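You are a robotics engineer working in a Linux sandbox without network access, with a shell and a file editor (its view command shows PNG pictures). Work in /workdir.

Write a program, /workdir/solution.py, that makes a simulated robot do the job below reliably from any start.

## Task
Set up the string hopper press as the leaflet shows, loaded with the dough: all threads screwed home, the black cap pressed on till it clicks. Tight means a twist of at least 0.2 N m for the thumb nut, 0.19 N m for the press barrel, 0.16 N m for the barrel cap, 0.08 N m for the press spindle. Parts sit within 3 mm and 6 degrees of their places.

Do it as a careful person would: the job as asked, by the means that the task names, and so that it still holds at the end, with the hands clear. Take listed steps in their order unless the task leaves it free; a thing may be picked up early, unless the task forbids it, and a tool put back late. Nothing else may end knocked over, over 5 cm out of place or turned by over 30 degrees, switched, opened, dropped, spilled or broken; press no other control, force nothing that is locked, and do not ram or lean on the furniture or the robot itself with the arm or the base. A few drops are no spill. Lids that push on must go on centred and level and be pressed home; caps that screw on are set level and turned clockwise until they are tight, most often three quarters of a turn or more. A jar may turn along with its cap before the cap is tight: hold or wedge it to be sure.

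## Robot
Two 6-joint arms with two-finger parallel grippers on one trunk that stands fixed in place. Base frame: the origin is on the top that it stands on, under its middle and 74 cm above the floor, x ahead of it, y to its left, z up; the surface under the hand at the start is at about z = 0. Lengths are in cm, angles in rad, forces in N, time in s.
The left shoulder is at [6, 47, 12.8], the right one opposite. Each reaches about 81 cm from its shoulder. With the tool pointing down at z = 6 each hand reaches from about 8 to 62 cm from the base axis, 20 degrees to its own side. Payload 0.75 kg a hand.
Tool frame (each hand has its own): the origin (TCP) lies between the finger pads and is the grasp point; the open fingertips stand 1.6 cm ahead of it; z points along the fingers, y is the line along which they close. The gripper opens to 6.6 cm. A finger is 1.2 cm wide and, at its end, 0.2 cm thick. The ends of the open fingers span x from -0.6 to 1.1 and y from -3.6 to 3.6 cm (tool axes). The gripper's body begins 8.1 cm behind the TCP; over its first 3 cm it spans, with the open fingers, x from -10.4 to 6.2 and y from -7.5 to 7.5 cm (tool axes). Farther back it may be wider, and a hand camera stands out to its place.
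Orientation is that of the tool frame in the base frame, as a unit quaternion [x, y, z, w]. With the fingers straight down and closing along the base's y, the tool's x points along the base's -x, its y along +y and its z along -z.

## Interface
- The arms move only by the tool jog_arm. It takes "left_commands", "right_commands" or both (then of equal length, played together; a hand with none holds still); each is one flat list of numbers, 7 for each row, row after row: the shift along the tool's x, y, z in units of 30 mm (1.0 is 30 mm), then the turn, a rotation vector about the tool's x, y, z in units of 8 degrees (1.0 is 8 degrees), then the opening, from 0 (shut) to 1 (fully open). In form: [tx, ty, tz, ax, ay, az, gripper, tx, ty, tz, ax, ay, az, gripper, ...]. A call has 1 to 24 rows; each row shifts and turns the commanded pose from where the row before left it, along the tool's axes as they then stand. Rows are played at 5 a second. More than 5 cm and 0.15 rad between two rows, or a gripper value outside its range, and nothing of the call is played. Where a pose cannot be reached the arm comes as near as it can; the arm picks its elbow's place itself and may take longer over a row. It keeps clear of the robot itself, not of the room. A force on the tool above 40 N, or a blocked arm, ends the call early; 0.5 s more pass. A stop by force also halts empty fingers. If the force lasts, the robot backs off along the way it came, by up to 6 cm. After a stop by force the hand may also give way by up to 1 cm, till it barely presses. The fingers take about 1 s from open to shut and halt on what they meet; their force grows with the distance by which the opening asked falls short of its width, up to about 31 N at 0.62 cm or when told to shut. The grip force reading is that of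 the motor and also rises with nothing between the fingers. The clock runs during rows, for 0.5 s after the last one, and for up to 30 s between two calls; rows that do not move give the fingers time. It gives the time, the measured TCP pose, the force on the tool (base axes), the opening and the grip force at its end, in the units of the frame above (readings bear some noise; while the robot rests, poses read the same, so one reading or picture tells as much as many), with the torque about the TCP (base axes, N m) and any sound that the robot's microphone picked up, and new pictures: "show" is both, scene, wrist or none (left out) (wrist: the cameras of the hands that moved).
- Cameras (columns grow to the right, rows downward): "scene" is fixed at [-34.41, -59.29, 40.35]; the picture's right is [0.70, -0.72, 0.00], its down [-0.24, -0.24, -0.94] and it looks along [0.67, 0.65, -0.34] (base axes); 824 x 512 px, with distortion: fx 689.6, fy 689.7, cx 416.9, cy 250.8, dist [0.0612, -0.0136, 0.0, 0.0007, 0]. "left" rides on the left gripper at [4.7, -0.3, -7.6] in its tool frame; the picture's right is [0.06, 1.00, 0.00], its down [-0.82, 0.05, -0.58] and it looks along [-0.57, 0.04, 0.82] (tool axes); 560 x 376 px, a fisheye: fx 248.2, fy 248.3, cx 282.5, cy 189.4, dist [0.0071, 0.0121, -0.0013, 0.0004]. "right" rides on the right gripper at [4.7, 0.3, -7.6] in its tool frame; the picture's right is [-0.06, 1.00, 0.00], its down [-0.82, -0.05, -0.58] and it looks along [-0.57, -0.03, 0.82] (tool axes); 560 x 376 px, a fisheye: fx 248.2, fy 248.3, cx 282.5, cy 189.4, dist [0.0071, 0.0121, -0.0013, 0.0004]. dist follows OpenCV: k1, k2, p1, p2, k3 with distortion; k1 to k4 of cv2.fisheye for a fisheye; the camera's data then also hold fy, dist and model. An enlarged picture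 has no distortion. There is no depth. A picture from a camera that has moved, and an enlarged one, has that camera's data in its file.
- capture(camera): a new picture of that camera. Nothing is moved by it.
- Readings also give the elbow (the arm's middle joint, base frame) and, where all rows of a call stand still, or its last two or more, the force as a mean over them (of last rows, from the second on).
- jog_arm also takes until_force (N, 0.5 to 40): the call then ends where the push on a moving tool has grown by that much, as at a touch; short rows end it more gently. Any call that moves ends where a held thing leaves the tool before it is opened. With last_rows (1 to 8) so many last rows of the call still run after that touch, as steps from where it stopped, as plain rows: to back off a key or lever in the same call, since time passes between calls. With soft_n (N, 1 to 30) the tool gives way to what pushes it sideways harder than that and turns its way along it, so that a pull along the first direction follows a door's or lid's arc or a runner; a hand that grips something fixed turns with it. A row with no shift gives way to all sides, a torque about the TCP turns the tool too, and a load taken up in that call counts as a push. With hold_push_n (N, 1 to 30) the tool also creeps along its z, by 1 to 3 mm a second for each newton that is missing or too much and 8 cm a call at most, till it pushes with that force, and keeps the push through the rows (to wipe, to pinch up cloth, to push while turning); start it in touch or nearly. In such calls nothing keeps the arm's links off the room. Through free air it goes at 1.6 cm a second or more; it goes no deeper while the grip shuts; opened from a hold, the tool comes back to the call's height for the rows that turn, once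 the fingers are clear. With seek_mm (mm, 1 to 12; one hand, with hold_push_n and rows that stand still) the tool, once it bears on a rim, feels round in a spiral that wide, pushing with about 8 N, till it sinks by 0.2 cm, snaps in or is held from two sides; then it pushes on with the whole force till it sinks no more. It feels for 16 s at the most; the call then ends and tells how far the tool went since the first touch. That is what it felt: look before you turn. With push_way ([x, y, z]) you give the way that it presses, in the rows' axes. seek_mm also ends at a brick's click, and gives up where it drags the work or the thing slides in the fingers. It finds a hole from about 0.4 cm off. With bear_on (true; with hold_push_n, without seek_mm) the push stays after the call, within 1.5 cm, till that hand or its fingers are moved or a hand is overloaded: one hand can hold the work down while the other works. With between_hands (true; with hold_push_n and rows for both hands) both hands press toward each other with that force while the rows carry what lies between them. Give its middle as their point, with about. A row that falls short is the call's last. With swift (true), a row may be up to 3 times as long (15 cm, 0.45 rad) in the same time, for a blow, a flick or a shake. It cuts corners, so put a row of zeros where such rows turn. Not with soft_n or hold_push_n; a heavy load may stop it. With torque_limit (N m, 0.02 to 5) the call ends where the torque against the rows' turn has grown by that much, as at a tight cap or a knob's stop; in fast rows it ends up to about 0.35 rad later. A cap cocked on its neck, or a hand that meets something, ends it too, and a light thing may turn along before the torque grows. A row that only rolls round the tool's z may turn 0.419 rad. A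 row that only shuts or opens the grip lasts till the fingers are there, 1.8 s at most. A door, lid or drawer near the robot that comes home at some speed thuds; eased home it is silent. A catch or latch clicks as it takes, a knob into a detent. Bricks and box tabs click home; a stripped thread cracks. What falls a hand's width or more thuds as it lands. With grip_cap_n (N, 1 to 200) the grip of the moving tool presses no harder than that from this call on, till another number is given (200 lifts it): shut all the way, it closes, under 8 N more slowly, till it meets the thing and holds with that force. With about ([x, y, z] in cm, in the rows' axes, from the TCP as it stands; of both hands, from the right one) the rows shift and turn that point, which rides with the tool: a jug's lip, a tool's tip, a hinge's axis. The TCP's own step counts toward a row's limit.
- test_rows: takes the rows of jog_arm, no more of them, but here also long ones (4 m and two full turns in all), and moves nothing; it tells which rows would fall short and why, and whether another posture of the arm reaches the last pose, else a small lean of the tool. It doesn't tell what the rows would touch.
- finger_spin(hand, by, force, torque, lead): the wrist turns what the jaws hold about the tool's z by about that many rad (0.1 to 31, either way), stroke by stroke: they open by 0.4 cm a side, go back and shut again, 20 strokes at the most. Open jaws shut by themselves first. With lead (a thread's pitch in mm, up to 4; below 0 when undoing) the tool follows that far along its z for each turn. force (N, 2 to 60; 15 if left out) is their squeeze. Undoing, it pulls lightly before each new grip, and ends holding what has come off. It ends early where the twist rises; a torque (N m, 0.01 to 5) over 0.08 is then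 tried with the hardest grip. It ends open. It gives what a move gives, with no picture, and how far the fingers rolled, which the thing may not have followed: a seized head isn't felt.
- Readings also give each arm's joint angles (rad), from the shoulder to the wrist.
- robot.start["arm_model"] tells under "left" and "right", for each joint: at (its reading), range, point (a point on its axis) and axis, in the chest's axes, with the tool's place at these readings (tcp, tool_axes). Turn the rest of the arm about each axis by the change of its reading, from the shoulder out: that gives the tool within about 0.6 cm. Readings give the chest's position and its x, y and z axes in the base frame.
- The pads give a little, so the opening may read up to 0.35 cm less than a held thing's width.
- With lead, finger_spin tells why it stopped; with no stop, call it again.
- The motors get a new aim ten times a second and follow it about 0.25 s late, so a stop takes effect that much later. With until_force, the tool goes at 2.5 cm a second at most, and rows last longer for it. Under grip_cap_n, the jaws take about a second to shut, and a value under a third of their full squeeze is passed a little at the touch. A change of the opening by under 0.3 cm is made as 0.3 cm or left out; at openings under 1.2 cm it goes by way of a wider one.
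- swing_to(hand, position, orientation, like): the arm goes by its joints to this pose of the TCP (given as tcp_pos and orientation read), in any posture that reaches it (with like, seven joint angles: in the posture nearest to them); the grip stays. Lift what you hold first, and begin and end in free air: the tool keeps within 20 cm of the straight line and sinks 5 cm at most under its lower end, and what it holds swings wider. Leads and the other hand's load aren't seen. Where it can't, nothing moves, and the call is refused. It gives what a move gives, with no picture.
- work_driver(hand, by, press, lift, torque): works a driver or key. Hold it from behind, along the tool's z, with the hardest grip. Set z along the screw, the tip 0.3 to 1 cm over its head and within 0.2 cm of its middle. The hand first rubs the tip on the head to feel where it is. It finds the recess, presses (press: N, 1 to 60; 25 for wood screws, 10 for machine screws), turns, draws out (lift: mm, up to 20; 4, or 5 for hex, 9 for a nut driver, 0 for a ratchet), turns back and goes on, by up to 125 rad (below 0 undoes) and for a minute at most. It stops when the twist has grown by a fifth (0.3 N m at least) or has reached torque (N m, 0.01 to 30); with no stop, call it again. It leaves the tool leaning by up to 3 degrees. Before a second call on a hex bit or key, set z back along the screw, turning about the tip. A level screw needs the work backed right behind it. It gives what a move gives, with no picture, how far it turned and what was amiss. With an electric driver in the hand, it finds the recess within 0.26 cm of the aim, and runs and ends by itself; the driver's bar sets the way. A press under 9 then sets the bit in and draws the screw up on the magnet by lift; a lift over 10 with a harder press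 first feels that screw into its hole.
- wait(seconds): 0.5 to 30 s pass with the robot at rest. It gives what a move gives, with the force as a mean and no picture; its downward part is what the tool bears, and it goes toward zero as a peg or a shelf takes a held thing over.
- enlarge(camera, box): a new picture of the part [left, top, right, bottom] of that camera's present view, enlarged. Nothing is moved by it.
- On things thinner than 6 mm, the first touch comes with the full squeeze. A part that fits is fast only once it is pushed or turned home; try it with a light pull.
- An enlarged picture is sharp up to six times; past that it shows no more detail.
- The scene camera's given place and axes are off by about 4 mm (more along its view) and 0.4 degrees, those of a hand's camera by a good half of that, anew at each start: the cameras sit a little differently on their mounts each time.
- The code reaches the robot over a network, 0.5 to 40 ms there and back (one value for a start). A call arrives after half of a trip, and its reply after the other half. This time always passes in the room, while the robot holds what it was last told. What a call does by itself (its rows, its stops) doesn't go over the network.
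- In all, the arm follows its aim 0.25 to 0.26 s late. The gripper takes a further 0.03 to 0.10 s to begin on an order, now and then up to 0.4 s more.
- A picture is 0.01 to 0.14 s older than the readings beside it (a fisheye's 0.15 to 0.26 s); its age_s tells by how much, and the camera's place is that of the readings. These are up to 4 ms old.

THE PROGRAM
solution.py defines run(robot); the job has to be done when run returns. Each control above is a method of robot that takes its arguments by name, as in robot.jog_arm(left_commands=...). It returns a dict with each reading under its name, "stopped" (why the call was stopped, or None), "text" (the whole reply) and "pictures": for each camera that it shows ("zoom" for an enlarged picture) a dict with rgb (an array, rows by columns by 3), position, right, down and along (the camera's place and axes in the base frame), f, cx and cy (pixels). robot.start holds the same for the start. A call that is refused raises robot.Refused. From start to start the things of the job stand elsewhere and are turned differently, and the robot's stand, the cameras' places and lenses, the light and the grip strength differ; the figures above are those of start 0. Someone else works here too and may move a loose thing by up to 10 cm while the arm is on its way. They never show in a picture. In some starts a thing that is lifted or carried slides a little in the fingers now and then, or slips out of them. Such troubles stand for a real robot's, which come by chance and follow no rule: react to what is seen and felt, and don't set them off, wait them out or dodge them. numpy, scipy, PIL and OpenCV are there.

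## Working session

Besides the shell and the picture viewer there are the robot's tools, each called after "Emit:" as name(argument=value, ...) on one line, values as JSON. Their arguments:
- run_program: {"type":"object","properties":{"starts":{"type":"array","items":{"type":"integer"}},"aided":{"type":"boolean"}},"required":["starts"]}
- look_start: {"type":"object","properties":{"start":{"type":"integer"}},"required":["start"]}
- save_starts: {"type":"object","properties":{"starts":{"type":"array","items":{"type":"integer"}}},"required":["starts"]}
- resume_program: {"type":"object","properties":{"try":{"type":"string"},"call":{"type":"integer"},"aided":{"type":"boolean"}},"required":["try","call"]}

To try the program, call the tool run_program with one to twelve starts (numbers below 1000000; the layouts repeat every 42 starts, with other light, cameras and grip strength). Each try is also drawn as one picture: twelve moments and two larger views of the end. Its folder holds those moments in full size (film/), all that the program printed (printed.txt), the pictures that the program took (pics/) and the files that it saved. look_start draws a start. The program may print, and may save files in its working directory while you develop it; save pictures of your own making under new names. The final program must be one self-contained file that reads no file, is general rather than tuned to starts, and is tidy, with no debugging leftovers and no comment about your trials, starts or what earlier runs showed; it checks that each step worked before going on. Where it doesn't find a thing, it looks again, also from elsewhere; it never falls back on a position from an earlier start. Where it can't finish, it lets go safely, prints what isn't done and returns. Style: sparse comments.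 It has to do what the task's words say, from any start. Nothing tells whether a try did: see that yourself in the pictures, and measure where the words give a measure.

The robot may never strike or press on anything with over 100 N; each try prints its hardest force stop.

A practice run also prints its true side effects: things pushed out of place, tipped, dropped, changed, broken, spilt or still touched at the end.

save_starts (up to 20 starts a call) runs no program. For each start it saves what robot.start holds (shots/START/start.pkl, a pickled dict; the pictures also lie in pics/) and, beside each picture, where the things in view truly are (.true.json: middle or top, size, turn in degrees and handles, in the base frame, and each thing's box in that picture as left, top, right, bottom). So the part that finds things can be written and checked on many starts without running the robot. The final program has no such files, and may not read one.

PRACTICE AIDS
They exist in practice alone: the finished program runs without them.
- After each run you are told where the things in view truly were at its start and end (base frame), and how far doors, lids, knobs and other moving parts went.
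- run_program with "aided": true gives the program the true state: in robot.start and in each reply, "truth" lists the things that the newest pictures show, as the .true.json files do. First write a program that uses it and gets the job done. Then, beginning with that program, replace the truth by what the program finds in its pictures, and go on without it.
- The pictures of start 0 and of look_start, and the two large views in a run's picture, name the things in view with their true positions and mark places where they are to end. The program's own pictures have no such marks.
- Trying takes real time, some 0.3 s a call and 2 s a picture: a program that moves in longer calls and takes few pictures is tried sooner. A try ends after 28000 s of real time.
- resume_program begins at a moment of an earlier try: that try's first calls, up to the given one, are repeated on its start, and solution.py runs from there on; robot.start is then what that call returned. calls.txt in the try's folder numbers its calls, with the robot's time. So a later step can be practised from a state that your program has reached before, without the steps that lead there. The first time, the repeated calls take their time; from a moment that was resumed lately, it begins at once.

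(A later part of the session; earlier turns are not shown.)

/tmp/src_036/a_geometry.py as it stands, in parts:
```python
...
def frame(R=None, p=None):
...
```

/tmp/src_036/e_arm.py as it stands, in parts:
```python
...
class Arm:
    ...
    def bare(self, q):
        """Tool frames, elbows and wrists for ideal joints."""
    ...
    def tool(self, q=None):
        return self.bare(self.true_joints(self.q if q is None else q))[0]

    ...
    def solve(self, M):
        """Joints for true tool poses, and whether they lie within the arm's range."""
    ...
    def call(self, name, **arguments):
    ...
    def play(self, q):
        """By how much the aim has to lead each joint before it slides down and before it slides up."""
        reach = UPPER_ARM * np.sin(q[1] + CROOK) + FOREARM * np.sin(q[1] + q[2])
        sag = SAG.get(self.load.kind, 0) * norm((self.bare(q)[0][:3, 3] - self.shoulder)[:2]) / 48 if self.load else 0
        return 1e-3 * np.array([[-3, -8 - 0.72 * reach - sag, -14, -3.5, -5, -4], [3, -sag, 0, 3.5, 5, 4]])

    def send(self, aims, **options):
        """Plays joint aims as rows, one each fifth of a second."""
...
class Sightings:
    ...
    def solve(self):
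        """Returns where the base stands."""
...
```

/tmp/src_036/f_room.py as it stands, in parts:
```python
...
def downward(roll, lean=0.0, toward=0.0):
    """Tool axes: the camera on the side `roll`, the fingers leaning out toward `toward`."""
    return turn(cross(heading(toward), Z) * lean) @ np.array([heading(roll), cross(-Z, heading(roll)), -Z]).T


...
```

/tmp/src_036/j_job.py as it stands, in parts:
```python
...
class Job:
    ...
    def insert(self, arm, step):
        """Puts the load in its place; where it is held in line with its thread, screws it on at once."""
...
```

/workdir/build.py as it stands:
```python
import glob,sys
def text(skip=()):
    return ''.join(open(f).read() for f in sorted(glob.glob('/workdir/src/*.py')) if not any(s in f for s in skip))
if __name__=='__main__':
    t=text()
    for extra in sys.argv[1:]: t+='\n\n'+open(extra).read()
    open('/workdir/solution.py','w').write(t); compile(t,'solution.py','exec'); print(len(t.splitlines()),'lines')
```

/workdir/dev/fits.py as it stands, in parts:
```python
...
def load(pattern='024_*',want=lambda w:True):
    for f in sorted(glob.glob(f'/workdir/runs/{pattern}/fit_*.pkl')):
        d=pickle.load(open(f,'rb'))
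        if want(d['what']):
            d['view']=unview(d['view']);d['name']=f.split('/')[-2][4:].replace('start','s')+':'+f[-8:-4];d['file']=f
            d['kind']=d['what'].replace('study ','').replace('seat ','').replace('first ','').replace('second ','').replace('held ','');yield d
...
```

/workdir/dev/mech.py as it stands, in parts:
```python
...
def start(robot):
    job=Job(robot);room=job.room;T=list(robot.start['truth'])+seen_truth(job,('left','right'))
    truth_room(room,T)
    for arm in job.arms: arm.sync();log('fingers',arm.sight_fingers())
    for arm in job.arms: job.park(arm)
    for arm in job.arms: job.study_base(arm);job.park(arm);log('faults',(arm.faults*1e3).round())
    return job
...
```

Emit:
run_program(starts=[46], aided=true)

```text
start 46: the program ran to its end; ended at 2 s after 2 calls; force stops 0; side effects: none; picture: runs/037_start46/film.png
truly, at the start (base frame, cm): press base middle [34.6, -3.5, 4.5], turned -88.0 degrees; steel saucer middle [35.5, 29.5, 1.9], turned -146.0 degrees; press bridge middle [46.0, 27.5, 2.6], turned -90.0 degrees; steel disc middle [30.8, -43.3, 1.5], turned 15.0 degrees; star disc middle [20.1, 15.3, 1.3], turned 176.0 degrees; ribbon disc middle [21.3, 23.5, 1.5], turned 72.0 degrees; noodle disc middle [12.0, 33.7, 0.6], turned 111.0 degrees; dough roll middle [24.8, -21.9, 3.3], turned -57.0 degrees; press piston middle [38.1, -44.1, 2.3], turned 79.0 degrees; hand wheel middle [34.3, -24.2, 1.7], turned -96.0 degrees; thumb nut middle [32.6, 19.7, 1.8], turned -81.0 degrees; thumb nut middle [47.9, 10.1, 1.8], turned 43.0 degrees; press barrel middle [45.4, -24.4, 3.6], turned -179.0 degrees; barrel cap middle [43.8, -32.3, 2.6], turned 87.0 degrees; press spindle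 middle [22.3, -41.2, 2.2], turned -26.0 degrees; wheel cap middle [43.1, -17.5, 1.0], turned 174.0 degrees
truly, at the end (base frame, cm): press base middle [34.6, -3.5, 4.5], turned -88.0 degrees; steel saucer middle [35.5, 29.5, 1.9], turned -146.0 degrees; press bridge middle [46.0, 27.5, 2.6], turned -90.0 degrees; steel disc middle [30.8, -43.3, 1.5], turned 15.0 degrees; star disc middle [20.1, 15.3, 1.3], turned 176.0 degrees; ribbon disc middle [21.3, 23.5, 1.5], turned 72.0 degrees; noodle disc middle [12.0, 33.7, 0.6], turned 111.0 degrees; dough roll middle [24.8, -21.9, 3.3], turned -57.0 degrees; press piston middle [38.1, -44.1, 2.3], turned 79.0 degrees; hand wheel middle [34.3, -24.2, 1.7], turned -96.0 degrees; thumb nut middle [32.6, 19.7, 1.8], turned -81.0 degrees; thumb nut middle [47.9, 10.1, 1.8], turned 43.0 degrees; press barrel middle [45.4, -24.4, 3.6], turned -179.0 degrees; barrel cap middle [43.8, -32.3, 2.6], turned 87.0 degrees; press spindle middle [22.3, -41.2, 2.2], turned -26.0 degrees; wheel cap middle [43.1, -17.5, 1.0], turned 174.0 degrees
left start [-1.12  0.88  0.2  -0.    2.08 -1.12] [28.99 -0.79 21.57] [1.122, 0.88, 0.0, 0.197, 0.0, 2.079, 1.121] [17.69, 22.71, 27.31]
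right start [ 0.52 -0.14  1.6  -0.    1.69  0.52] [ 33.16 -31.45  26.68] [0.522, -0.14, 0.0, 1.599, -0.002, 1.693, 0.52] [7.49, -46.1, 43.3]
aim [-1.12  0.63  0.6  -0.    1.89 -1.12] [28.15  0.95 23.52] -> [-1.12  0.93  0.04 -0.    2.2  -1.12] [28.46  0.28 22.93]
time_s: 1.2
left_tcp_pos: [28.46, 0.25, 22.93]
left_orientation: [0.001, 1.0, 0.011, -0.006]
left_ft_force: [5.0, -12.2, 9.9]
left_torque: [-0.23, -0.14, 0.06]
left_finger_gap: 6.6
left_finger_force: 0.0
left_joint angles: [1.122, 0.932, 0.0, 0.035, 0.002, 2.199, 1.121]
left_elbow: [18.0, 22.08, 25.9]
right_tcp_pos: [33.18, -31.44, 26.67]
right_orientation: [0.0, 1.0, -0.004, -0.005]
right_ft_force: [0.9, 0.4, 0.7]
right_torque: [-0.04, 0.15, -0.01]
right_finger_gap: 6.6
right_finger_force: 0.1

clear [-6.02]
aim [-1.12  0.59  0.6  -0.    1.94 -1.12] [27.54  2.17 25.33] -> [-1.12  0.93  0.03 -0.    2.21 -1.12] [28.37  0.47 22.92]
time_s: 2.0
left_tcp_pos: [28.38, 0.45, 22.95]
left_orientation: [0.001, 1.0, 0.016, -0.008]
left_ft_force: [3.8, -8.7, 4.4]
left_torque: [-0.21, -0.14, 0.07]
left_finger_gap: 6.6
left_finger_force: 0.2
left_joint angles: [1.122, 0.934, 0.0, 0.035, 0.002, 2.21, 1.121]
left_elbow: [18.0, 22.08, 25.9]
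right_tcp_pos: [33.18, -31.44, 26.67]
right_orientation: [0.0, 1.0, -0.004, -0.005]
right_ft_force: [0.6, 0.7, 1.2]
right_torque: [-0.08, 0.13, 0.0]
right_finger_gap: 6.6
right_finger_force: 0.0
righ
clear [-6.07]
```

```bash
cd /workdir && cat > dev/tmp.py <<'E'
def run(robot):
    job=Job(robot);room=job.room
    arm=job.arms[0]
    for bent in (1.1,1.1):
        aim=arm.q+arm.play(arm.q).mean(0);aim+=(aim[2]<0.35)*(bent-aim[2])*np.array([0,-0.6,1,0,-0.4,0]);M=arm.bare(aim)[0]
        try: r=arm.call("swing_to",hand=arm.hand,position=M[:3,3].tolist(),orientation=Rotation.from_matrix(M[:3,:3]).as_quat().tolist(),like=np.insert(aim*arm.signs,2,0).tolist())
        except Trouble as e: print(e);continue
        print('aim',aim,M[:3,3],'->',arm.q,arm.tool()[:3,3],r['time_s'],r['stopped'])
    aim=arm.solve(frame(downward(np.pi), (40, arm.side * 40, 27)))[0];M=arm.bare(aim)[0]
    r=arm.call("swing_to",hand=arm.hand,position=M[:3,3].tolist(),orientation=Rotation.from_matrix(M[:3,:3]).as_quat().tolist(),like=np.insert(aim*arm.signs,2,0).tolist())
    print('aim',aim,M[:3,3],'->',arm.q,arm.tool()[:3,3],r['time_s'],r['stopped'])
E
python build.py dev/aid.py dev/tmp.py; cat > /tmp/a.py <<'E'
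import pickle,glob
for n in list(range(20))+[46]:
    s=pickle.load(open(f'/workdir/shots/{n}/start.pkl','rb'));print(n,s['left_joint angles'][3],s['right_joint angles'][3],end=' | ')
E
python /tmp/a.py
```

```text
2841 lines
0 0.74 1.578 | 1 1.408 1.552 | 2 1.241 1.412 | 3 0.454 1.377 | 4 0.644 1.351 | 5 0.429 1.447 | 6 1.73 1.56 | 7 1.049 1.538 | 8 0.834 1.538 | 9 0.726 1.412 | 10 0.55 1.639 | 11 0.817 1.326 | 12 1.03 1.41 | 13 1.541 1.777 | 14 1.147 1.267 | 15 0.696 1.494 | 16 0.253 1.264 | 17 1.728 1.377 | 18 0.799 1.424 | 19 0.485 1.705 | 46 0.197 1.599 | 
```

Emit:
run_program(starts=[46], aided=true)

```text
start 46: the program ran to its end; ended at 4 s after 3 calls; force stops 0; side effects: none; picture: runs/038_start46/film.png
truly, at the start (base frame, cm): press base middle [34.6, -3.5, 4.5], turned -88.0 degrees; steel saucer middle [35.5, 29.5, 1.9], turned -146.0 degrees; press bridge middle [46.0, 27.5, 2.6], turned -90.0 degrees; steel disc middle [30.8, -43.3, 1.5], turned 15.0 degrees; star disc middle [20.1, 15.3, 1.3], turned 176.0 degrees; ribbon disc middle [21.3, 23.5, 1.5], turned 72.0 degrees; noodle disc middle [12.0, 33.7, 0.6], turned 111.0 degrees; dough roll middle [24.8, -21.9, 3.3], turned -57.0 degrees; press piston middle [38.1, -44.1, 2.3], turned 79.0 degrees; hand wheel middle [34.3, -24.2, 1.7], turned -96.0 degrees; thumb nut middle [32.6, 19.7, 1.8], turned -81.0 degrees; thumb nut middle [47.9, 10.1, 1.8], turned 43.0 degrees; press barrel middle [45.4, -24.4, 3.6], turned -179.0 degrees; barrel cap middle [43.8, -32.3, 2.6], turned 87.0 degrees; press spindle middle [22.3, -41.2, 2.2], turned -26.0 degrees; wheel cap middle [43.1, -17.5, 1.0], turned 174.0 degrees
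truly, at the end (base frame, cm): press base middle [34.6, -3.5, 4.5], turned -88.0 degrees; steel saucer middle [35.5, 29.5, 1.9], turned -146.0 degrees; press bridge middle [46.0, 27.5, 2.6], turned -90.0 degrees; steel disc middle [30.8, -43.3, 1.5], turned 15.0 degrees; star disc middle [20.1, 15.3, 1.3], turned 176.0 degrees; ribbon disc middle [21.3, 23.5, 1.5], turned 72.0 degrees; noodle disc middle [12.0, 33.7, 0.6], turned 111.0 degrees; dough roll middle [24.8, -21.9, 3.3], turned -57.0 degrees; press piston middle [38.1, -44.1, 2.3], turned 79.0 degrees; hand wheel middle [34.3, -24.2, 1.7], turned -96.0 degrees; thumb nut middle [32.6, 19.7, 1.8], turned -81.0 degrees; thumb nut middle [47.9, 10.1, 1.8], turned 43.0 degrees; press barrel middle [45.4, -24.4, 3.6], turned -179.0 degrees; barrel cap middle [43.8, -32.3, 2.6], turned 87.0 degrees; press spindle middle [22.3, -41.2, 2.2], turned -26.0 degrees; wheel cap middle [43.1, -17.5, 1.0], turned 174.0 degrees
aim [-1.12  0.31  1.1  -0.    1.71 -1.12] [25.4   6.67 24.35] -> [-1.12  0.91  0.03 -0.    2.21 -1.12] [28.29  0.64 23.85] 1.8 None
aim [-1.12  0.25  1.1  -0.    1.78 -1.12] [24.47  8.56 27.03] -> [-1.12  0.91  0.03 -0.    2.21 -1.12] [28.29  0.65 23.85] 2.5 None
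aim [-0.2  -0.03  1.47  0.    1.7  -0.2 ] [40. 40. 27.] -> [-1.03  0.88  0.03 -0.    2.21 -1.03] [32.18  3.23 25.65] 4.3 None
```

```bash
cd /workdir && cat > dev/tmp.py <<'E'
def run(robot):
    job=Job(robot);room=job.room
    arm=job.arms[0];q0=arm.q.copy()
    def go(aim):
        M=arm.bare(aim)[0]
        try: r=arm.call("swing_to",hand=arm.hand,position=M[:3,3].tolist(),orientation=Rotation.from_matrix(M[:3,:3]).as_quat().tolist(),like=np.insert(aim*arm.signs,2,0).tolist())
        except Trouble as e: print(e);return
        print('aim',aim,M[:3,3],'->',arm.q,arm.tool()[:3,3],r['time_s'],r['stopped'])
    def bend():
        aim=arm.q+arm.play(arm.q).mean(0);go(aim+max(0.42-aim[2],0)*np.array([0,0,1,0,-1,0]))
    bend()
    go(arm.q+np.array([0,-.3,.4,0,-.1,0]))
    print('now flip');go(q0+(0,-.1,0,0,0,0));go(arm.q+(0,-.1,-.05,0,0,0));go(arm.q+(0,-.15,.2,0,0,0))
    print('recover');bend();bend()
E
python build.py dev/aid.py dev/tmp.py
```

```text
2844 lines
```

Emit:
run_program(starts=[46], aided=true)

```text
start 46: the program ran to its end; ended at 7 s after 7 calls; force stops 0; side effects: none; picture: runs/039_start46/film.png
truly, at the start (base frame, cm): press base middle [34.6, -3.5, 4.5], turned -88.0 degrees; steel saucer middle [35.5, 29.5, 1.9], turned -146.0 degrees; press bridge middle [46.0, 27.5, 2.6], turned -90.0 degrees; steel disc middle [30.8, -43.3, 1.5], turned 15.0 degrees; star disc middle [20.1, 15.3, 1.3], turned 176.0 degrees; ribbon disc middle [21.3, 23.5, 1.5], turned 72.0 degrees; noodle disc middle [12.0, 33.7, 0.6], turned 111.0 degrees; dough roll middle [24.8, -21.9, 3.3], turned -57.0 degrees; press piston middle [38.1, -44.1, 2.3], turned 79.0 degrees; hand wheel middle [34.3, -24.2, 1.7], turned -96.0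 degrees; thumb nut middle [32.6, 19.7, 1.8], turned -81.0 degrees; thumb nut middle [47.9, 10.1, 1.8], turned 43.0 degrees; press barrel middle [45.4, -24.4, 3.6], turned -179.0 degrees; barrel cap middle [43.8, -32.3, 2.6], turned 87.0 degrees; press spindle middle [22.3, -41.2, 2.2], turned -26.0 degrees; wheel cap middle [43.1, -17.5, 1.0], turned 174.0 degrees
truly, at the end (base frame, cm): press base middle [34.6, -3.5, 4.5], turned -88.0 degrees; steel saucer middle [35.5, 29.5, 1.9], turned -146.0 degrees; press bridge middle [46.0, 27.5, 2.6], turned -90.0 degrees; steel disc middle [30.8, -43.3, 1.5], turned 15.0 degrees; star disc middle [20.1, 15.3, 1.3], turned 176.0 degrees; ribbon disc middle [21.3, 23.5, 1.5], turned 72.0 degrees; noodle disc middle [12.0, 33.7, 0.6], turned 111.0 degrees; dough roll middle [24.8, -21.9, 3.3], turned -57.0 degrees; press piston middle [38.1, -44.1, 2.3], turned 79.0 degrees; hand wheel middle [34.3, -24.2, 1.7], turned -96.0 degrees; thumb nut middle [32.6, 19.7, 1.8], turned -81.0 degrees; thumb nut middle [47.9, 10.1, 1.8], turned 43.0 degrees; press barrel middle [45.4, -24.4, 3.6], turned -179.0 degrees; barrel cap middle [43.8, -32.3, 2.6], turned 87.0 degrees; press spindle middle [22.3, -41.2, 2.2], turned -26.0 degrees; wheel cap middle [43.1, -17.5, 1.0], turned 174.0 degrees
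aim [-1.12  0.86  0.42 -0.    1.85 -1.12] [30.1  -3.09 16.66] -> [-1.12  1.06  0.04 -0.    2.06 -1.12] [30.02 -3.   15.88] 1.0 None
aim [-1.12  0.76  0.44 -0.    1.96 -1.12] [28.78 -0.42 21.32] -> [-1.12  1.02  0.04 -0.    2.17 -1.12] [28.98 -0.9  18.31] 1.9 None
now flip
aim [-1.12  0.78  0.2  -0.    2.08 -1.12] [28.49  0.24 26.81] -> [-1.12  0.86  0.13 -0.    2.12 -1.12] [28.7  -0.17 24.46] 2.8 None
aim [-1.12  0.76  0.08 -0.    2.12 -1.12] [28.09  1.1  30.93] -> [-1.12  0.77  0.11 -0.    2.1  -1.12] [28.3   0.6  29.37] 3.7 None
aim [-1.12  0.62  0.31 -0.    2.1  -1.12] [27.02  3.25 31.64] -> [-1.12  0.76  0.12 -0.    2.2  -1.12] [27.38  2.56 29.59] 4.7 None
recover
aim [-1.12  0.74  0.42 -0.    1.89 -1.12] [29.35 -1.54 23.06] -> [-1.12  0.94  0.04 -0.    2.11 -1.12] [29.3  -1.48 22.32] 5.8 None
aim [-1.12  0.92  0.42 -0.    1.72 -1.12] [31.28 -5.61 13.15] -> [-1.12  1.13  0.04 -0.    1.93 -1.12] [31.13 -5.4  12.2 ] 6.7 None
```

```bash
cd /workdir && cat > dev/tmp.py <<'E'
def run(robot):
    job=Job(robot);room=job.room
    arm=job.arms[0];q0=arm.q.copy();print(robot.start['arm_model']['left']['range'])
    def go(aim):
        M=arm.bare(aim)[0]
        try: r=arm.call("swing_to",hand=arm.hand,position=M[:3,3].tolist(),orientation=Rotation.from_matrix(M[:3,:3]).as_quat().tolist(),like=np.insert(aim*arm.signs,2,0).tolist())
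        except Trouble as e: print(e);return
        print('aim',aim,M[:3,3],'->',arm.q,arm.tool()[:3,3],r['time_s'],r['stopped']);arm.aim=aim
    def bend(w=2.19):
        aim=arm.q.copy();aim[1]-=0.45-aim[2];aim[2]=0.45;aim[4]=w;go(aim)
    bend()
    if arm.q[2]<0.3: bend()
    if arm.q[2]>0.3:
        print('now flip');go(q0);go(q0+(0,-.1,-.01,0,0,0));go(arm.q+(0,-.2,.3,0,-.1,0));print('recover');bend()
    else:
        go(q0)
        for a in (q0+(0,0,0,0,.13,0),q0+(0,0,0,0,.3,0),q0+(0,-.1,.1,0,.3,0),q0+(0,-.25,.25,0,.2,0),q0+(0,-.3,.4,0,0,0)):
            try: arm.send(list(np.linspace(arm.aim,a,4)[1:]))
            except Trouble as e: print(e)
            print('jog',a,'->',arm.q)
E
python build.py dev/aid.py dev/tmp.py
```

```text
2850 lines
```

Emit:
run_program(starts=[46], aided=true)

```text
start 46: the program ran to its end; ended at 5 s after 5 calls; force stops 0; side effects: none; picture: runs/040_start46/film.png
truly, at the start (base frame, cm): press base middle [34.6, -3.5, 4.5], turned -88.0 degrees; steel saucer middle [35.5, 29.5, 1.9], turned -146.0 degrees; press bridge middle [46.0, 27.5, 2.6], turned -90.0 degrees; steel disc middle [30.8, -43.3, 1.5], turned 15.0 degrees; star disc middle [20.1, 15.3, 1.3], turned 176.0 degrees; ribbon disc middle [21.3, 23.5, 1.5], turned 72.0 degrees; noodle disc middle [12.0, 33.7, 0.6], turned 111.0 degrees; dough roll middle [24.8, -21.9, 3.3], turned -57.0 degrees; press piston middle [38.1, -44.1, 2.3], turned 79.0 degrees; hand wheel middle [34.3, -24.2, 1.7], turned -96.0 degrees; thumb nut middle [32.6, 19.7, 1.8], turned -81.0 degrees; thumb nut middle [47.9, 10.1, 1.8], turned 43.0 degrees; press barrel middle [45.4, -24.4, 3.6], turned -179.0 degrees; barrel cap middle [43.8, -32.3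, 2.6], turned 87.0 degrees; press spindle middle [22.3, -41.2, 2.2], turned -26.0 degrees; wheel cap middle [43.1, -17.5, 1.0], turned 174.0 degrees
truly, at the end (base frame, cm): press base middle [34.6, -3.5, 4.5], turned -88.0 degrees; steel saucer middle [35.5, 29.5, 1.9], turned -146.0 degrees; press bridge middle [46.0, 27.5, 2.6], turned -90.0 degrees; steel disc middle [30.8, -43.3, 1.5], turned 15.0 degrees; star disc middle [20.1, 15.3, 1.3], turned 176.0 degrees; ribbon disc middle [21.3, 23.5, 1.5], turned 72.0 degrees; noodle disc middle [12.0, 33.7, 0.6], turned 111.0 degrees; dough roll middle [24.8, -21.9, 3.3], turned -57.0 degrees; press piston middle [38.1, -44.1, 2.3], turned 79.0 degrees; hand wheel middle [34.3, -24.2, 1.7], turned -96.0 degrees; thumb nut middle [32.6, 19.7, 1.8], turned -81.0 degrees; thumb nut middle [47.9, 10.1, 1.8], turned 43.0 degrees; press barrel middle [45.4, -24.4, 3.6], turned -179.0 degrees; barrel cap middle [43.8, -32.3, 2.6], turned 87.0 degrees; press spindle middle [22.3, -41.2, 2.2], turned -26.0 degrees; wheel cap middle [43.1, -17.5, 1.0], turned 174.0 degrees
[[-3.05433, 3.05433], [-1.81514, 1.22173], [0.0, 0.0], [0.03491, 3.10669], [-3.05433, 3.05433], [-1.8326, 2.19911], [-3.05433, 3.05433]]
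aim [-1.12  0.63  0.45 -0.    2.19 -1.12] [26.08  5.26 28.  ] -> [-1.12  0.67  0.45  0.    2.18 -1.12] [26.44  4.57 26.  ] 1.1 None
now flip
aim [-1.12  0.88  0.2  -0.    2.08 -1.12] [28.99 -0.79 21.57] -> [-1.12  0.84  0.29 -0.    2.04 -1.12] [28.91 -0.66 21.04] 2.0 None
aim [-1.12  0.78  0.19 -0.    2.08 -1.12] [28.51  0.21 27.08] -> [-1.12  0.78  0.29 -0.    2.03 -1.12] [28.7  -0.24 24.55] 2.8 None
aim [-1.12  0.58  0.59 -0.    1.93 -1.12] [27.57  2.1  26.54] -> [-1.12  0.61  0.6  -0.    1.92 -1.12] [27.8   1.62 24.38] 3.9 None
recover
aim [-1.12  0.76  0.45 -0.    2.19 -1.12] [26.77  3.77 21.52] -> [-1.12  0.76  0.47 -0.    2.17 -1.12] [26.8   3.69 21.01] 4.9 None
```

```bash
cd /workdir && wc -l src/*.py && cat src/e_arm.py
```

```text
   103 src/a_geometry.py
   192 src/b_solids.py
    69 src/c_parts.py
   250 src/d_view.py
   364 src/e_arm.py
   253 src/f_room.py
   190 src/g_sight.py
   388 src/g_spot.py
   336 src/h_hands.py
   147 src/i_base.py
   417 src/j_job.py
  2709 total


# ---------------------------------------------------------------- arms

class Trouble(Exception):
    """A step went wrong and may be tried again."""


UPPER_ARM, FOREARM, HAND, CROOK, WIDEST = 30.585, 29.97, 19.97, 0.1958, 6.6
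LOWEST = np.array([-3.0, -1.75, 0.36, -2.2, 0.2, -3.0])
HIGHEST = np.array([3.0, 1.17, 3.0, 2.2, 2.16, 3.0])
LEVERS = np.array([45.0, 45, 35, 20, 20, 8])
SAG = {"barrel": 15, "cap": 11, "bridge": 10, "piston": 6}


def about(angle, i, j):
    R = np.zeros(np.shape(angle) + (3, 3))
    R[..., i, i] = R[..., j, j] = np.cos(angle)
    R[..., j, i], R[..., i, j], R[..., 3 - i - j, 3 - i - j] = np.sin(angle), -np.sin(angle), 1
    return R


def about_y(angle):
    return about(angle, 2, 0)


def about_z(angle):
    return about(angle, 0, 1)


class Arm:
    """One arm. Joints are as the motors read them; poses are where the tool truly is."""

    def __init__(self, robot, hand, arms):
        self.robot, self.hand, self.arms = robot, hand, arms
        self.side = 1 if hand == "left" else -1
        self.signs = np.array([-self.side, 1, 1, -self.side, 1, -self.side])
        self.shoulder = np.add(robot.start["arm_model"][hand]["point"][1], robot.start["chest position"])
        self.faults = np.zeros(FAULTS.shape)
        self.read(robot.start)
        self.lens = View(robot.start["pictures"][hand])
        self.bracket = inverse(self.bare(self.q)[0]) @ self.lens.pose
        self.aim, self.drift, self.synced = self.q.copy(), np.zeros(6), False
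        self.opening = min(self.gap / WIDEST, 1.0)
        self.load, self.clicked, self.slipped = None, False, False

    @property
    def mount(self):
        return frame(turn(self.faults[13:]), self.faults[10:13]) @ self.bracket

    def read(self, reply):
        key = self.hand + "_"
        if key + "joint angles" not in reply:
            return
        q = np.delete(reply[key + "joint angles"], 2) * self.signs
        J = self.jacobian(q)[:3]
        miss = reply[key + "tcp_pos"] - self.bare(q)[0][:3, 3]
        self.q = q + J.T @ np.linalg.solve(J @ J.T + 1500 * np.eye(3), miss)
        self.gap, self.squeeze = reply[key + "finger_gap"], reply[key + "finger_force"]
        self.force = np.array(reply.get(key + "mean force", reply[key + "ft_force"]))
        self.twist = -np.dot(reply[key + "torque"], self.bare(q)[0][:3, 2])

    def bare(self, q):
        """Tool frames, elbows and wrists for ideal joints."""
        q = np.asarray(q, float)
        swivel = about_z(q[..., 0])
        elbow = self.shoulder + UPPER_ARM * (swivel @ about_y(q[..., 1] + CROOK))[..., 2]
        R = swivel @ about_y(q[..., 1] + q[..., 2])
        wrist = elbow + FOREARM * R[..., 2]
        R = R @ about_z(q[..., 3]) @ about_y(q[..., 4]) @ about_z(q[..., 5])
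        M = np.zeros(q.shape[:-1] + (4, 4))
        M[..., :3, :3], M[..., :3, 3], M[..., 3, 3] = R, wrist + HAND * R[..., 2], 1
        return M, elbow, wrist

    def true_joints(self, q, faults=None):
        return q + fault_terms(np.asarray(q, float)) @ (self.faults if faults is None else faults)

    def tool(self, q=None):
        return self.bare(self.true_joints(self.q if q is None else q))[0]

    def jacobian(self, q):
        M = self.bare(q + 1e-5 * np.eye(7, 6, -1))[0]
        w = (M[1:, :3, :3] @ M[0, :3, :3].T)[:, [2, 0, 1], [1, 2, 0]]
        return np.c_[M[1:, :3, 3] - M[0, :3, 3], w].T * 1e5

    def solve(self, M):
        """Joints for true tool poses, and whether they lie within the arm's range."""
        M = np.asarray(M)
        w = M[..., :3, 3] - HAND * M[..., :3, 2] - self.shoulder
        swivel = np.arctan2(w[..., 1], w[..., 0])
        bend = np.arccos(np.clip(((w ** 2).sum(-1) - UPPER_ARM ** 2 - FOREARM ** 2) / (2 * UPPER_ARM * FOREARM), -1, 1))
        upper = (np.arctan2(norm(w[..., :2], axis=-1), w[..., 2])
                 - np.arctan2(FOREARM * np.sin(bend), UPPER_ARM + FOREARM * np.cos(bend)))
        R = np.swapaxes(about_z(swivel) @ about_y(upper + bend), -1, -2) @ M[..., :3, :3]
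        ideal = np.stack([swivel, upper - CROOK, bend + CROOK, np.arctan2(R[..., 1, 2], R[..., 0, 2]),
                          np.arccos(np.clip(R[..., 2, 2], -1, 1)), np.arctan2(R[..., 2, 1], -R[..., 2, 0])], -1)
        q = ideal
        for _ in range(3):
            q = q + ideal - self.true_joints(q)
        return q, ((q > LOWEST) & (q < HIGHEST)).all(-1) & (bend > 0.05)

    def call(self, name, **arguments):
        try:
            reply = getattr(self.robot, name)(**arguments)
        except self.robot.Refused as refusal:
            raise Trouble(f"{name} was refused: {refusal}") from None
        for arm in self.arms:
            arm.read(reply)
        self.clicked |= any(line.startswith("heard") and ("snap" in line or "click" in line)
                            for line in reply["text"].split("\n"))
        self.slipped |= "left the tool" in (reply["stopped"] or "")
        return reply

    def lose_aim(self):
        self.aim, self.drift, self.synced = self.q.copy(), np.zeros(6), False

    def sync(self):
        """In free air: names the present pose as the commanded one, so that it is known again; bends a straight elbow."""
        if not self.synced or self.q[2] < 0.33:
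            aim = self.q + self.play(self.q).mean(0)
            aim += (aim[2] < 0.35) * (0.6 - aim[2]) * np.array([0, -0.55, 1, 0, -0.45, 0])
            M = self.bare(aim)[0]
            try:
                self.call("swing_to", hand=self.hand, position=M[:3, 3].tolist(),
                          orientation=Rotation.from_matrix(M[:3, :3]).as_quat().tolist(),
                          like=np.insert(aim * self.signs, 2, 0).tolist())
            except Trouble:
                return
            self.aim, self.drift, self.synced = aim, np.zeros(6), True

    def row(self, step):
        return [*(step[:3, 3] / 3), *(turn_vector(step) / (8 * DEG)), self.opening]

    def permits(self, path, stray):
        """Asks whether the robot would let the arm pass these joints, and stray by some cm from the last."""
        lead_in = np.linspace(self.aim, path[0], 6, endpoint=False)
        poses = list(self.bare(np.r_[lead_in, path])[0])
        poses += [moved(poses[-1], stray * way) for way in (X, Y, -X, -Y)]
        rows = [self.row(inverse(a) @ b) for a, b in zip(poses, poses[1:])]
        text = self.call("test_rows", **{self.hand + "_commands": np.ravel(rows).tolist()})["text"]
        short = re.search(r"fall short: rows? ([\d, ]+)", text)
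        return not short or int(re.findall(r"\d+", short[1])[-1]) < len(lead_in)

    def play(self, q):
        """By how much the aim has to lead each joint before it slides down and before it slides up."""
        reach = UPPER_ARM * np.sin(q[1] + CROOK) + FOREARM * np.sin(q[1] + q[2])
        sag = SAG.get(self.load.kind, 0) * norm((self.bare(q)[0][:3, 3] - self.shoulder)[:2]) / 48 if self.load else 0
        return 1e-3 * np.array([[-3, -8 - 0.72 * reach - sag, -14, -3.5, -5, -4], [3, -sag, 0, 3.5, 5, 4]])

    def send(self, aims, **options):
        """Plays joint aims as rows, one each fifth of a second."""
        reply = None
        while len(aims):
            rows, here, last = [], self.bare(self.aim)[0], self.aim
            while len(aims) and len(rows) < 24:
                for share in 0.7 ** np.arange(12):
                    aim = last + share * (aims[0] - last)
                    step = inverse(here) @ self.bare(aim)[0]
                    if norm(step[:3, 3]) < 4.8 and norm(turn_vector(step)) < 0.147:
                        break
                aims = aims[1:] if share == 1 else aims
                rows.append(self.row(step))
                here, last = here @ step, aim
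            reply = self.call("jog_arm", **{self.hand + "_commands": np.ravel(rows).tolist()}, **options)
            self.aim = last
            if reply["stopped"] or "as far as the arm can" in reply["text"]:
                self.lose_aim()
                raise Trouble(f"the {self.hand} arm was stopped: {reply['stopped'] or 'out of reach'}")
        return reply

    def follow(self, path, speed=3.0, **options):
        """Moves through joint waypoints at up to `speed` cm a row, leading each joint by its friction."""
        points = [self.q]
        for q in path:
            points += list(np.linspace(points[-1], q, 2 + int(abs(q - points[-1]).max() / 0.03))[1:])
        points = np.array(points)
        M = self.bare(points)[0]
        turns = Rotation.from_matrix(np.swapaxes(M[1:, :3, :3], 1, 2) @ M[:-1, :3, :3]).magnitude()
        cost = np.r_[0, np.cumsum(np.maximum(norm(np.diff(M[:, :3, 3], axis=0), axis=1) / speed, turns / 0.135) + 1e-9)]
        count = int(cost[-1] + 1)
        pace = np.r_[0.3, 0.7, np.ones(count - 2), 0.7, 0.3] if count > 2 else np.ones(count)
        marks = np.cumsum(pace) / pace.sum() * cost[-1]
        aims, lead, before = [], self.aim - self.q, self.q
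        for q in np.stack([np.interp(marks, cost, joint) for joint in points.T], 1):
            low, high = self.play(q) + self.drift
            lead = np.where(q - before > 3e-4, high, np.where(q - before < -3e-4, low, np.clip(lead, low, high)))
            aims.append(q + lead)
            before = q
        return self.send(aims + aims[-1:], **options)

    def line(self, goal, speed=1.5, **options):
        start = self.tool()
        step = difference(goal, start)
        shares = np.linspace(0, 1, 2 + int(norm(step[:3]) / 1.5 + norm(step[3:]) / 0.15))[1:]
        path, reached = self.solve([stepped(start, share * step) for share in shares])
        if not reached[-1] or abs(np.diff(np.r_[[self.q], path], axis=0)).max() > 1.0:
            raise Trouble("a straight move leaves the arm's range")
        return self.follow(path, speed, **options)

    def roll(self, angle, rate=0.4, **options):
        """Turns the last joint alone; tells whether a rising twist ended the turn."""
        count = int(abs(angle) / rate) + 1
        rows = [[0, 0, 0, 0, 0, angle / count / (8 * DEG), self.opening]] * count
        for first in range(0, count, 24):
            reply = self.call("jog_arm", **{self.hand + "_commands": np.ravel(rows[first:first + 24]).tolist()}, **options)
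            if reply["stopped"]:
                self.lose_aim()
                return True
        self.aim = self.aim + angle * np.eye(6)[5]
        return False

    def rest(self, rows=1):
        """Takes the strain off the joints, so that they stop creeping."""
        return self.send([self.q + self.play(self.q).mean(0) + self.drift] * rows)

    def settle(self, goal, point=(0, 0, 0), across=0.05, along=0.1, angle=0.01, tries=10, way=Z):
        """Nudges a few joints at a time until a point of the tool is at its goal."""
        stalls, edge = np.zeros(6), np.zeros(6)
        subsets = np.indices((2,) * 6).reshape(6, -1).T[1:]
        W = np.diag([1 / across] * 3 + [1 / angle] * 3)
        W[:3, :3] += np.outer(way, way) * (1 / along - 1 / across)
        for attempt in range(tries + 1):
            here = self.tool()
            miss = W @ difference(goal @ frame(p=point), here @ frame(p=point))
            if norm(miss) < 1.25 or attempt == tries or attempt and norm(self.force) > 27:
                return
            J = self.jacobian(self.q)
            J[:3] += cross(J[3:].T, here[:3, :3] @ point).T
            A = (W @ J) * subsets[:, None, :]
            At = np.swapaxes(A, 1, 2)
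            steps = np.linalg.solve(At @ A + 300 * np.eye(6), (At @ miss)[..., None])
            scatter = (A ** 2).sum((1, 2)) * 0.0007 ** 2
            want = steps[np.argmin((((A @ steps)[..., 0] - miss) ** 2).sum(1) + scatter), :, 0]
            low, high = self.play(self.q) + self.drift
            middle, width, ways, before = (low + high) / 2, (high - low) / 2, np.sign(want), self.q
            lead = np.where(ways == edge, self.aim - before + ways * stalls * 0.12 * width,
                            middle + ways * width * np.where(abs(want) > 0.006, 0.9, 0.65))
            lead = np.clip(np.where(ways == 0, middle, lead), middle - 4 * width, middle + 4 * width)
            self.send([before + want + lead] * 2)
            slid = (self.q - before) * ways > 0.001
            self.drift += np.where(slid, 0.2 * (self.aim - self.q - middle - ways * width), 0)
            stalls, edge = np.where(slid | (ways != edge), 0, stalls) + (~slid), ways

    def grip(self, gap, force=None, rows=1):
        self.opening = float(np.clip(gap / WIDEST, 0, 1))
        return self.send([self.aim] * rows, **({} if force is None else {"grip_cap_n": force}))

    def picture(self, points=None, margin=8, smallest=70):
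        """A fisheye picture, or an enlarged one of the box round some points."""
        if points is None:
            view = View(self.call("capture", camera=self.hand)["pictures"][self.hand])
        else:
            self.lens.pose = self.tool() @ self.mount
            pixels = np.clip(self.lens.project(points), 0, self.lens.size)
            half = np.clip(np.ptp(pixels, axis=0).max() / 2 + margin, smallest / 2, 150)
            middle = np.clip((pixels.min(0) + pixels.max(0)) / 2, half, self.lens.size - half)
            box = np.r_[middle - half, middle + half].round().astype(int).tolist()
            view = View(self.call("enlarge", camera=self.hand, box=box)["pictures"]["zoom"])
        return self.masked(view, self.q, self.gap)

    def masked(self, view, q, gap):
        """Gives a view its true pose and marks what the fingers and the rim of the lens hide."""
        view.pose, view.q, view.gap, view.arm = self.tool(q) @ self.mount, q, gap, self
        hidden = np.zeros_like(view.free)
        for side in (-1, 1):
            for corners in FINGER_COVER:
                line = np.concatenate(np.linspace(corners, np.roll(corners, -1, 0), 8, axis=1))
                pixels = view.pixels(carry(inverse(self.mount), (line + (0, gap / 2, 0)) * (1, side, 1)))
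                cv2.fillPoly(hidden, [np.clip(pixels, -2e4, 2e4).round().astype(np.int32)], 1)
        if view.fisheye is not None:
            rows, columns = np.indices(hidden.shape)
            hidden[np.hypot(columns - view.centre[0], rows - view.centre[1]) > 1.09 * view.f[0]] = 1
        view.free = 1 - cv2.dilate(hidden, np.ones((5, 5), np.uint8))
        return view

    def sight_fingers(self):
        """Finds the camera's true place on the hand from the outlines of the open fingers."""
        self.grip(WIDEST, rows=2)
        lines, views = finger_lines(self.gap), [self.picture()]
        for side in (-1, 1):
            corners = np.array([(1, 0, 1.6), (2, 1.0, -2.5), (-0.6, -0.7, -1)]) + (0, self.gap / 2, 0)
            views.append(self.picture(carry(self.tool(), corners * (1, side, 1)), 14))
        for view in views:
            view.pose, view.free = self.mount, np.ones_like(view.free)
        wide = views[0]
        points, _, normals, _, _ = outline(wide, lines, np.eye(4), 5.0)
        shifts = np.mgrid[-0.9:0.91:0.06, -0.9:0.91:0.06, -1.4:1.41:0.2].reshape(3, -1).T
        pixels = wide.pixels(carry(inverse(self.mount), points) + shifts[:, None])
        light = cv2.GaussianBlur(np.log(wide.rgb[..., 0] + np.float32(14)), (0, 0), 1.0)
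        inside, outside = (cv2.remap(light, (pixels + k * normals).astype(np.float32), None, cv2.INTER_LINEAR)
                           for k in (-2, 2))
        guess = frame(p=self.mount[:3, :3] @ shifts[np.clip(outside - inside, -0.2, 0.5).mean(1).argmax()])
        fit = refine(views[1:], lines, guess, belief(guess, 0.5, 0.003), 7.0, spacing=8.0)
        if fit.score > 0.5:
            self.bracket = inverse(fit.pose) @ self.mount
        return fit.score > 0.5


FINGER_COVER = [np.array(corners) for corners in (
    [(0.82, 0, 1.5), (0.82, 0.2, 1.5), (2.0, 2.7, -4.2), (2.7, 3.3, -5.2), (-0.2, 5.5, -9.5), (-3.4, 2, -9),
     (-2.9, 0.62, -5.4), (-0.18, 0, 1.5)],
    [(0.82, 0, 1.5), (2.7, 0.5, -4.6), (3.3, 0.7, -5.4), (3.3, 3.0, -5.4), (1.8, 4.5, -9), (0.8, 0.5, -9), (-2.9, 0.62, -5.4)])]


def finger_lines(gap):
    edges = (([(0.82, 0.188, 1.5), (1.98, 2.638, -4.2)], (1, 1, 0.3)), ([(-0.18, 0, 1.5), (-2.55, 0.664, -5)], -Y),
             ([(0.82, 0, 1.5), (-0.18, 0, 1.5)], Z - Y))
    return Shape(*[Wire(np.add(ends, (0, gap / 2, 0)) * (1, side, 1), np.multiply(out, (1, side, 1)))
                   for ends, out in edges for side in (-1, 1)], colour="black")


# likely sizes of six joint offsets, the sag of four joints, and the camera's shift and turn on the hand
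FAULTS = np.array([0.02, 0.02, 0.02, 0.05, 0.03, 0.05, 0.015, 0.012, 0.015, 0.008, 0.025, 0.02, 0.05, 0.004, 0.004, 0.002])


def fault_terms(q):
    """How each fault of the arm shows in each joint."""
    upper, fore = q[..., 1] + CROOK, q[..., 1] + q[..., 2]
    sf, cf, s3, c3, s4, c4 = (f(a) for a in (fore, q[..., 3], q[..., 4]) for f in (np.sin, np.cos))
    hand = cf * c3 * s4 + sf * c4
    terms = np.zeros(q.shape[:-1] + (6, len(FAULTS)))
    terms[..., :6] = np.eye(6)
    terms[..., 1, 6], terms[..., 2, 7] = np.sin(upper) + 0.7 * sf + 0.2 * hand - 1, sf + 0.3 * hand - 1
    terms[..., 3, 8], terms[..., 4, 9] = -sf * s3 * s4, sf * c3 * c4 + cf * s4
    return terms


class Sightings:
    """Views of the base, from which the faults of both arms are worked out."""

    def __init__(self, arms):
        self.arms, self.seen, self.places = arms, [], []

    def add(self, view, fit, anew=False):
        if anew or not self.places:
            self.places.append(np.r_[fit.pose[:2, 3], np.arctan2(fit.pose[1, 0], fit.pose[0, 0])])
        spread = np.linalg.inv(fit.information + 1e-3 * np.eye(6)) + np.diag([0.06 ** 2] * 3 + [0.003 ** 2] * 3)
        self.seen.append((self.arms.index(view.arm), len(self.places) - 1, view.q, inverse(view.pose) @ fit.pose,
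                          np.linalg.cholesky(np.linalg.inv(spread)).T))

    def solve(self):
        """Returns where the base stands."""
        size = len(FAULTS)
        x = np.concatenate([arm.faults for arm in self.arms] + self.places)
        prior = np.r_[1 / FAULTS, 1 / FAULTS, np.full(len(x) - 2 * size, 1e-3)] ** 2
        for _ in range(4):
            H, g = np.diag(prior), -prior * x * (np.arange(len(x)) < 2 * size)
            for k, epoch, q, relative, weight in self.seen:
                arm, own, place = self.arms[k], slice(k * size, (k + 1) * size), 2 * size + 3 * epoch
                joints = arm.true_joints(q, x[own])
                tool = arm.bare(joints)[0]
                seen = tool @ frame(turn(x[own][13:]), x[own][10:13]) @ arm.bracket @ relative
                miss = weight @ difference(shift(*x[place:place + 2]) @ spin(x[place + 2]), seen)
                slope, J = np.zeros((6, len(x))), arm.jacobian(joints) @ fault_terms(q)
                J[:3, 10:13] = J[3:, 13:] = tool[:3, :3]
                J[:3] += cross(J[3:].T, seen[:3, 3] - tool[:3, 3]).T
                slope[:, own], slope[[0, 1, 5], place + np.arange(3)] = J, -1
                slope, trust = weight @ slope, 1 / (1 + miss @ miss / 30)
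                H, g = H + trust * slope.T @ slope, g + trust * slope.T @ miss
            x = x + np.linalg.solve(H, g)
        for k, arm in enumerate(self.arms):
            arm.faults = x[k * size:(k + 1) * size]
        self.places = list(x[2 * size:].reshape(-1, 3))
        return shift(*x[-3:-1]) @ spin(x[-1])
```

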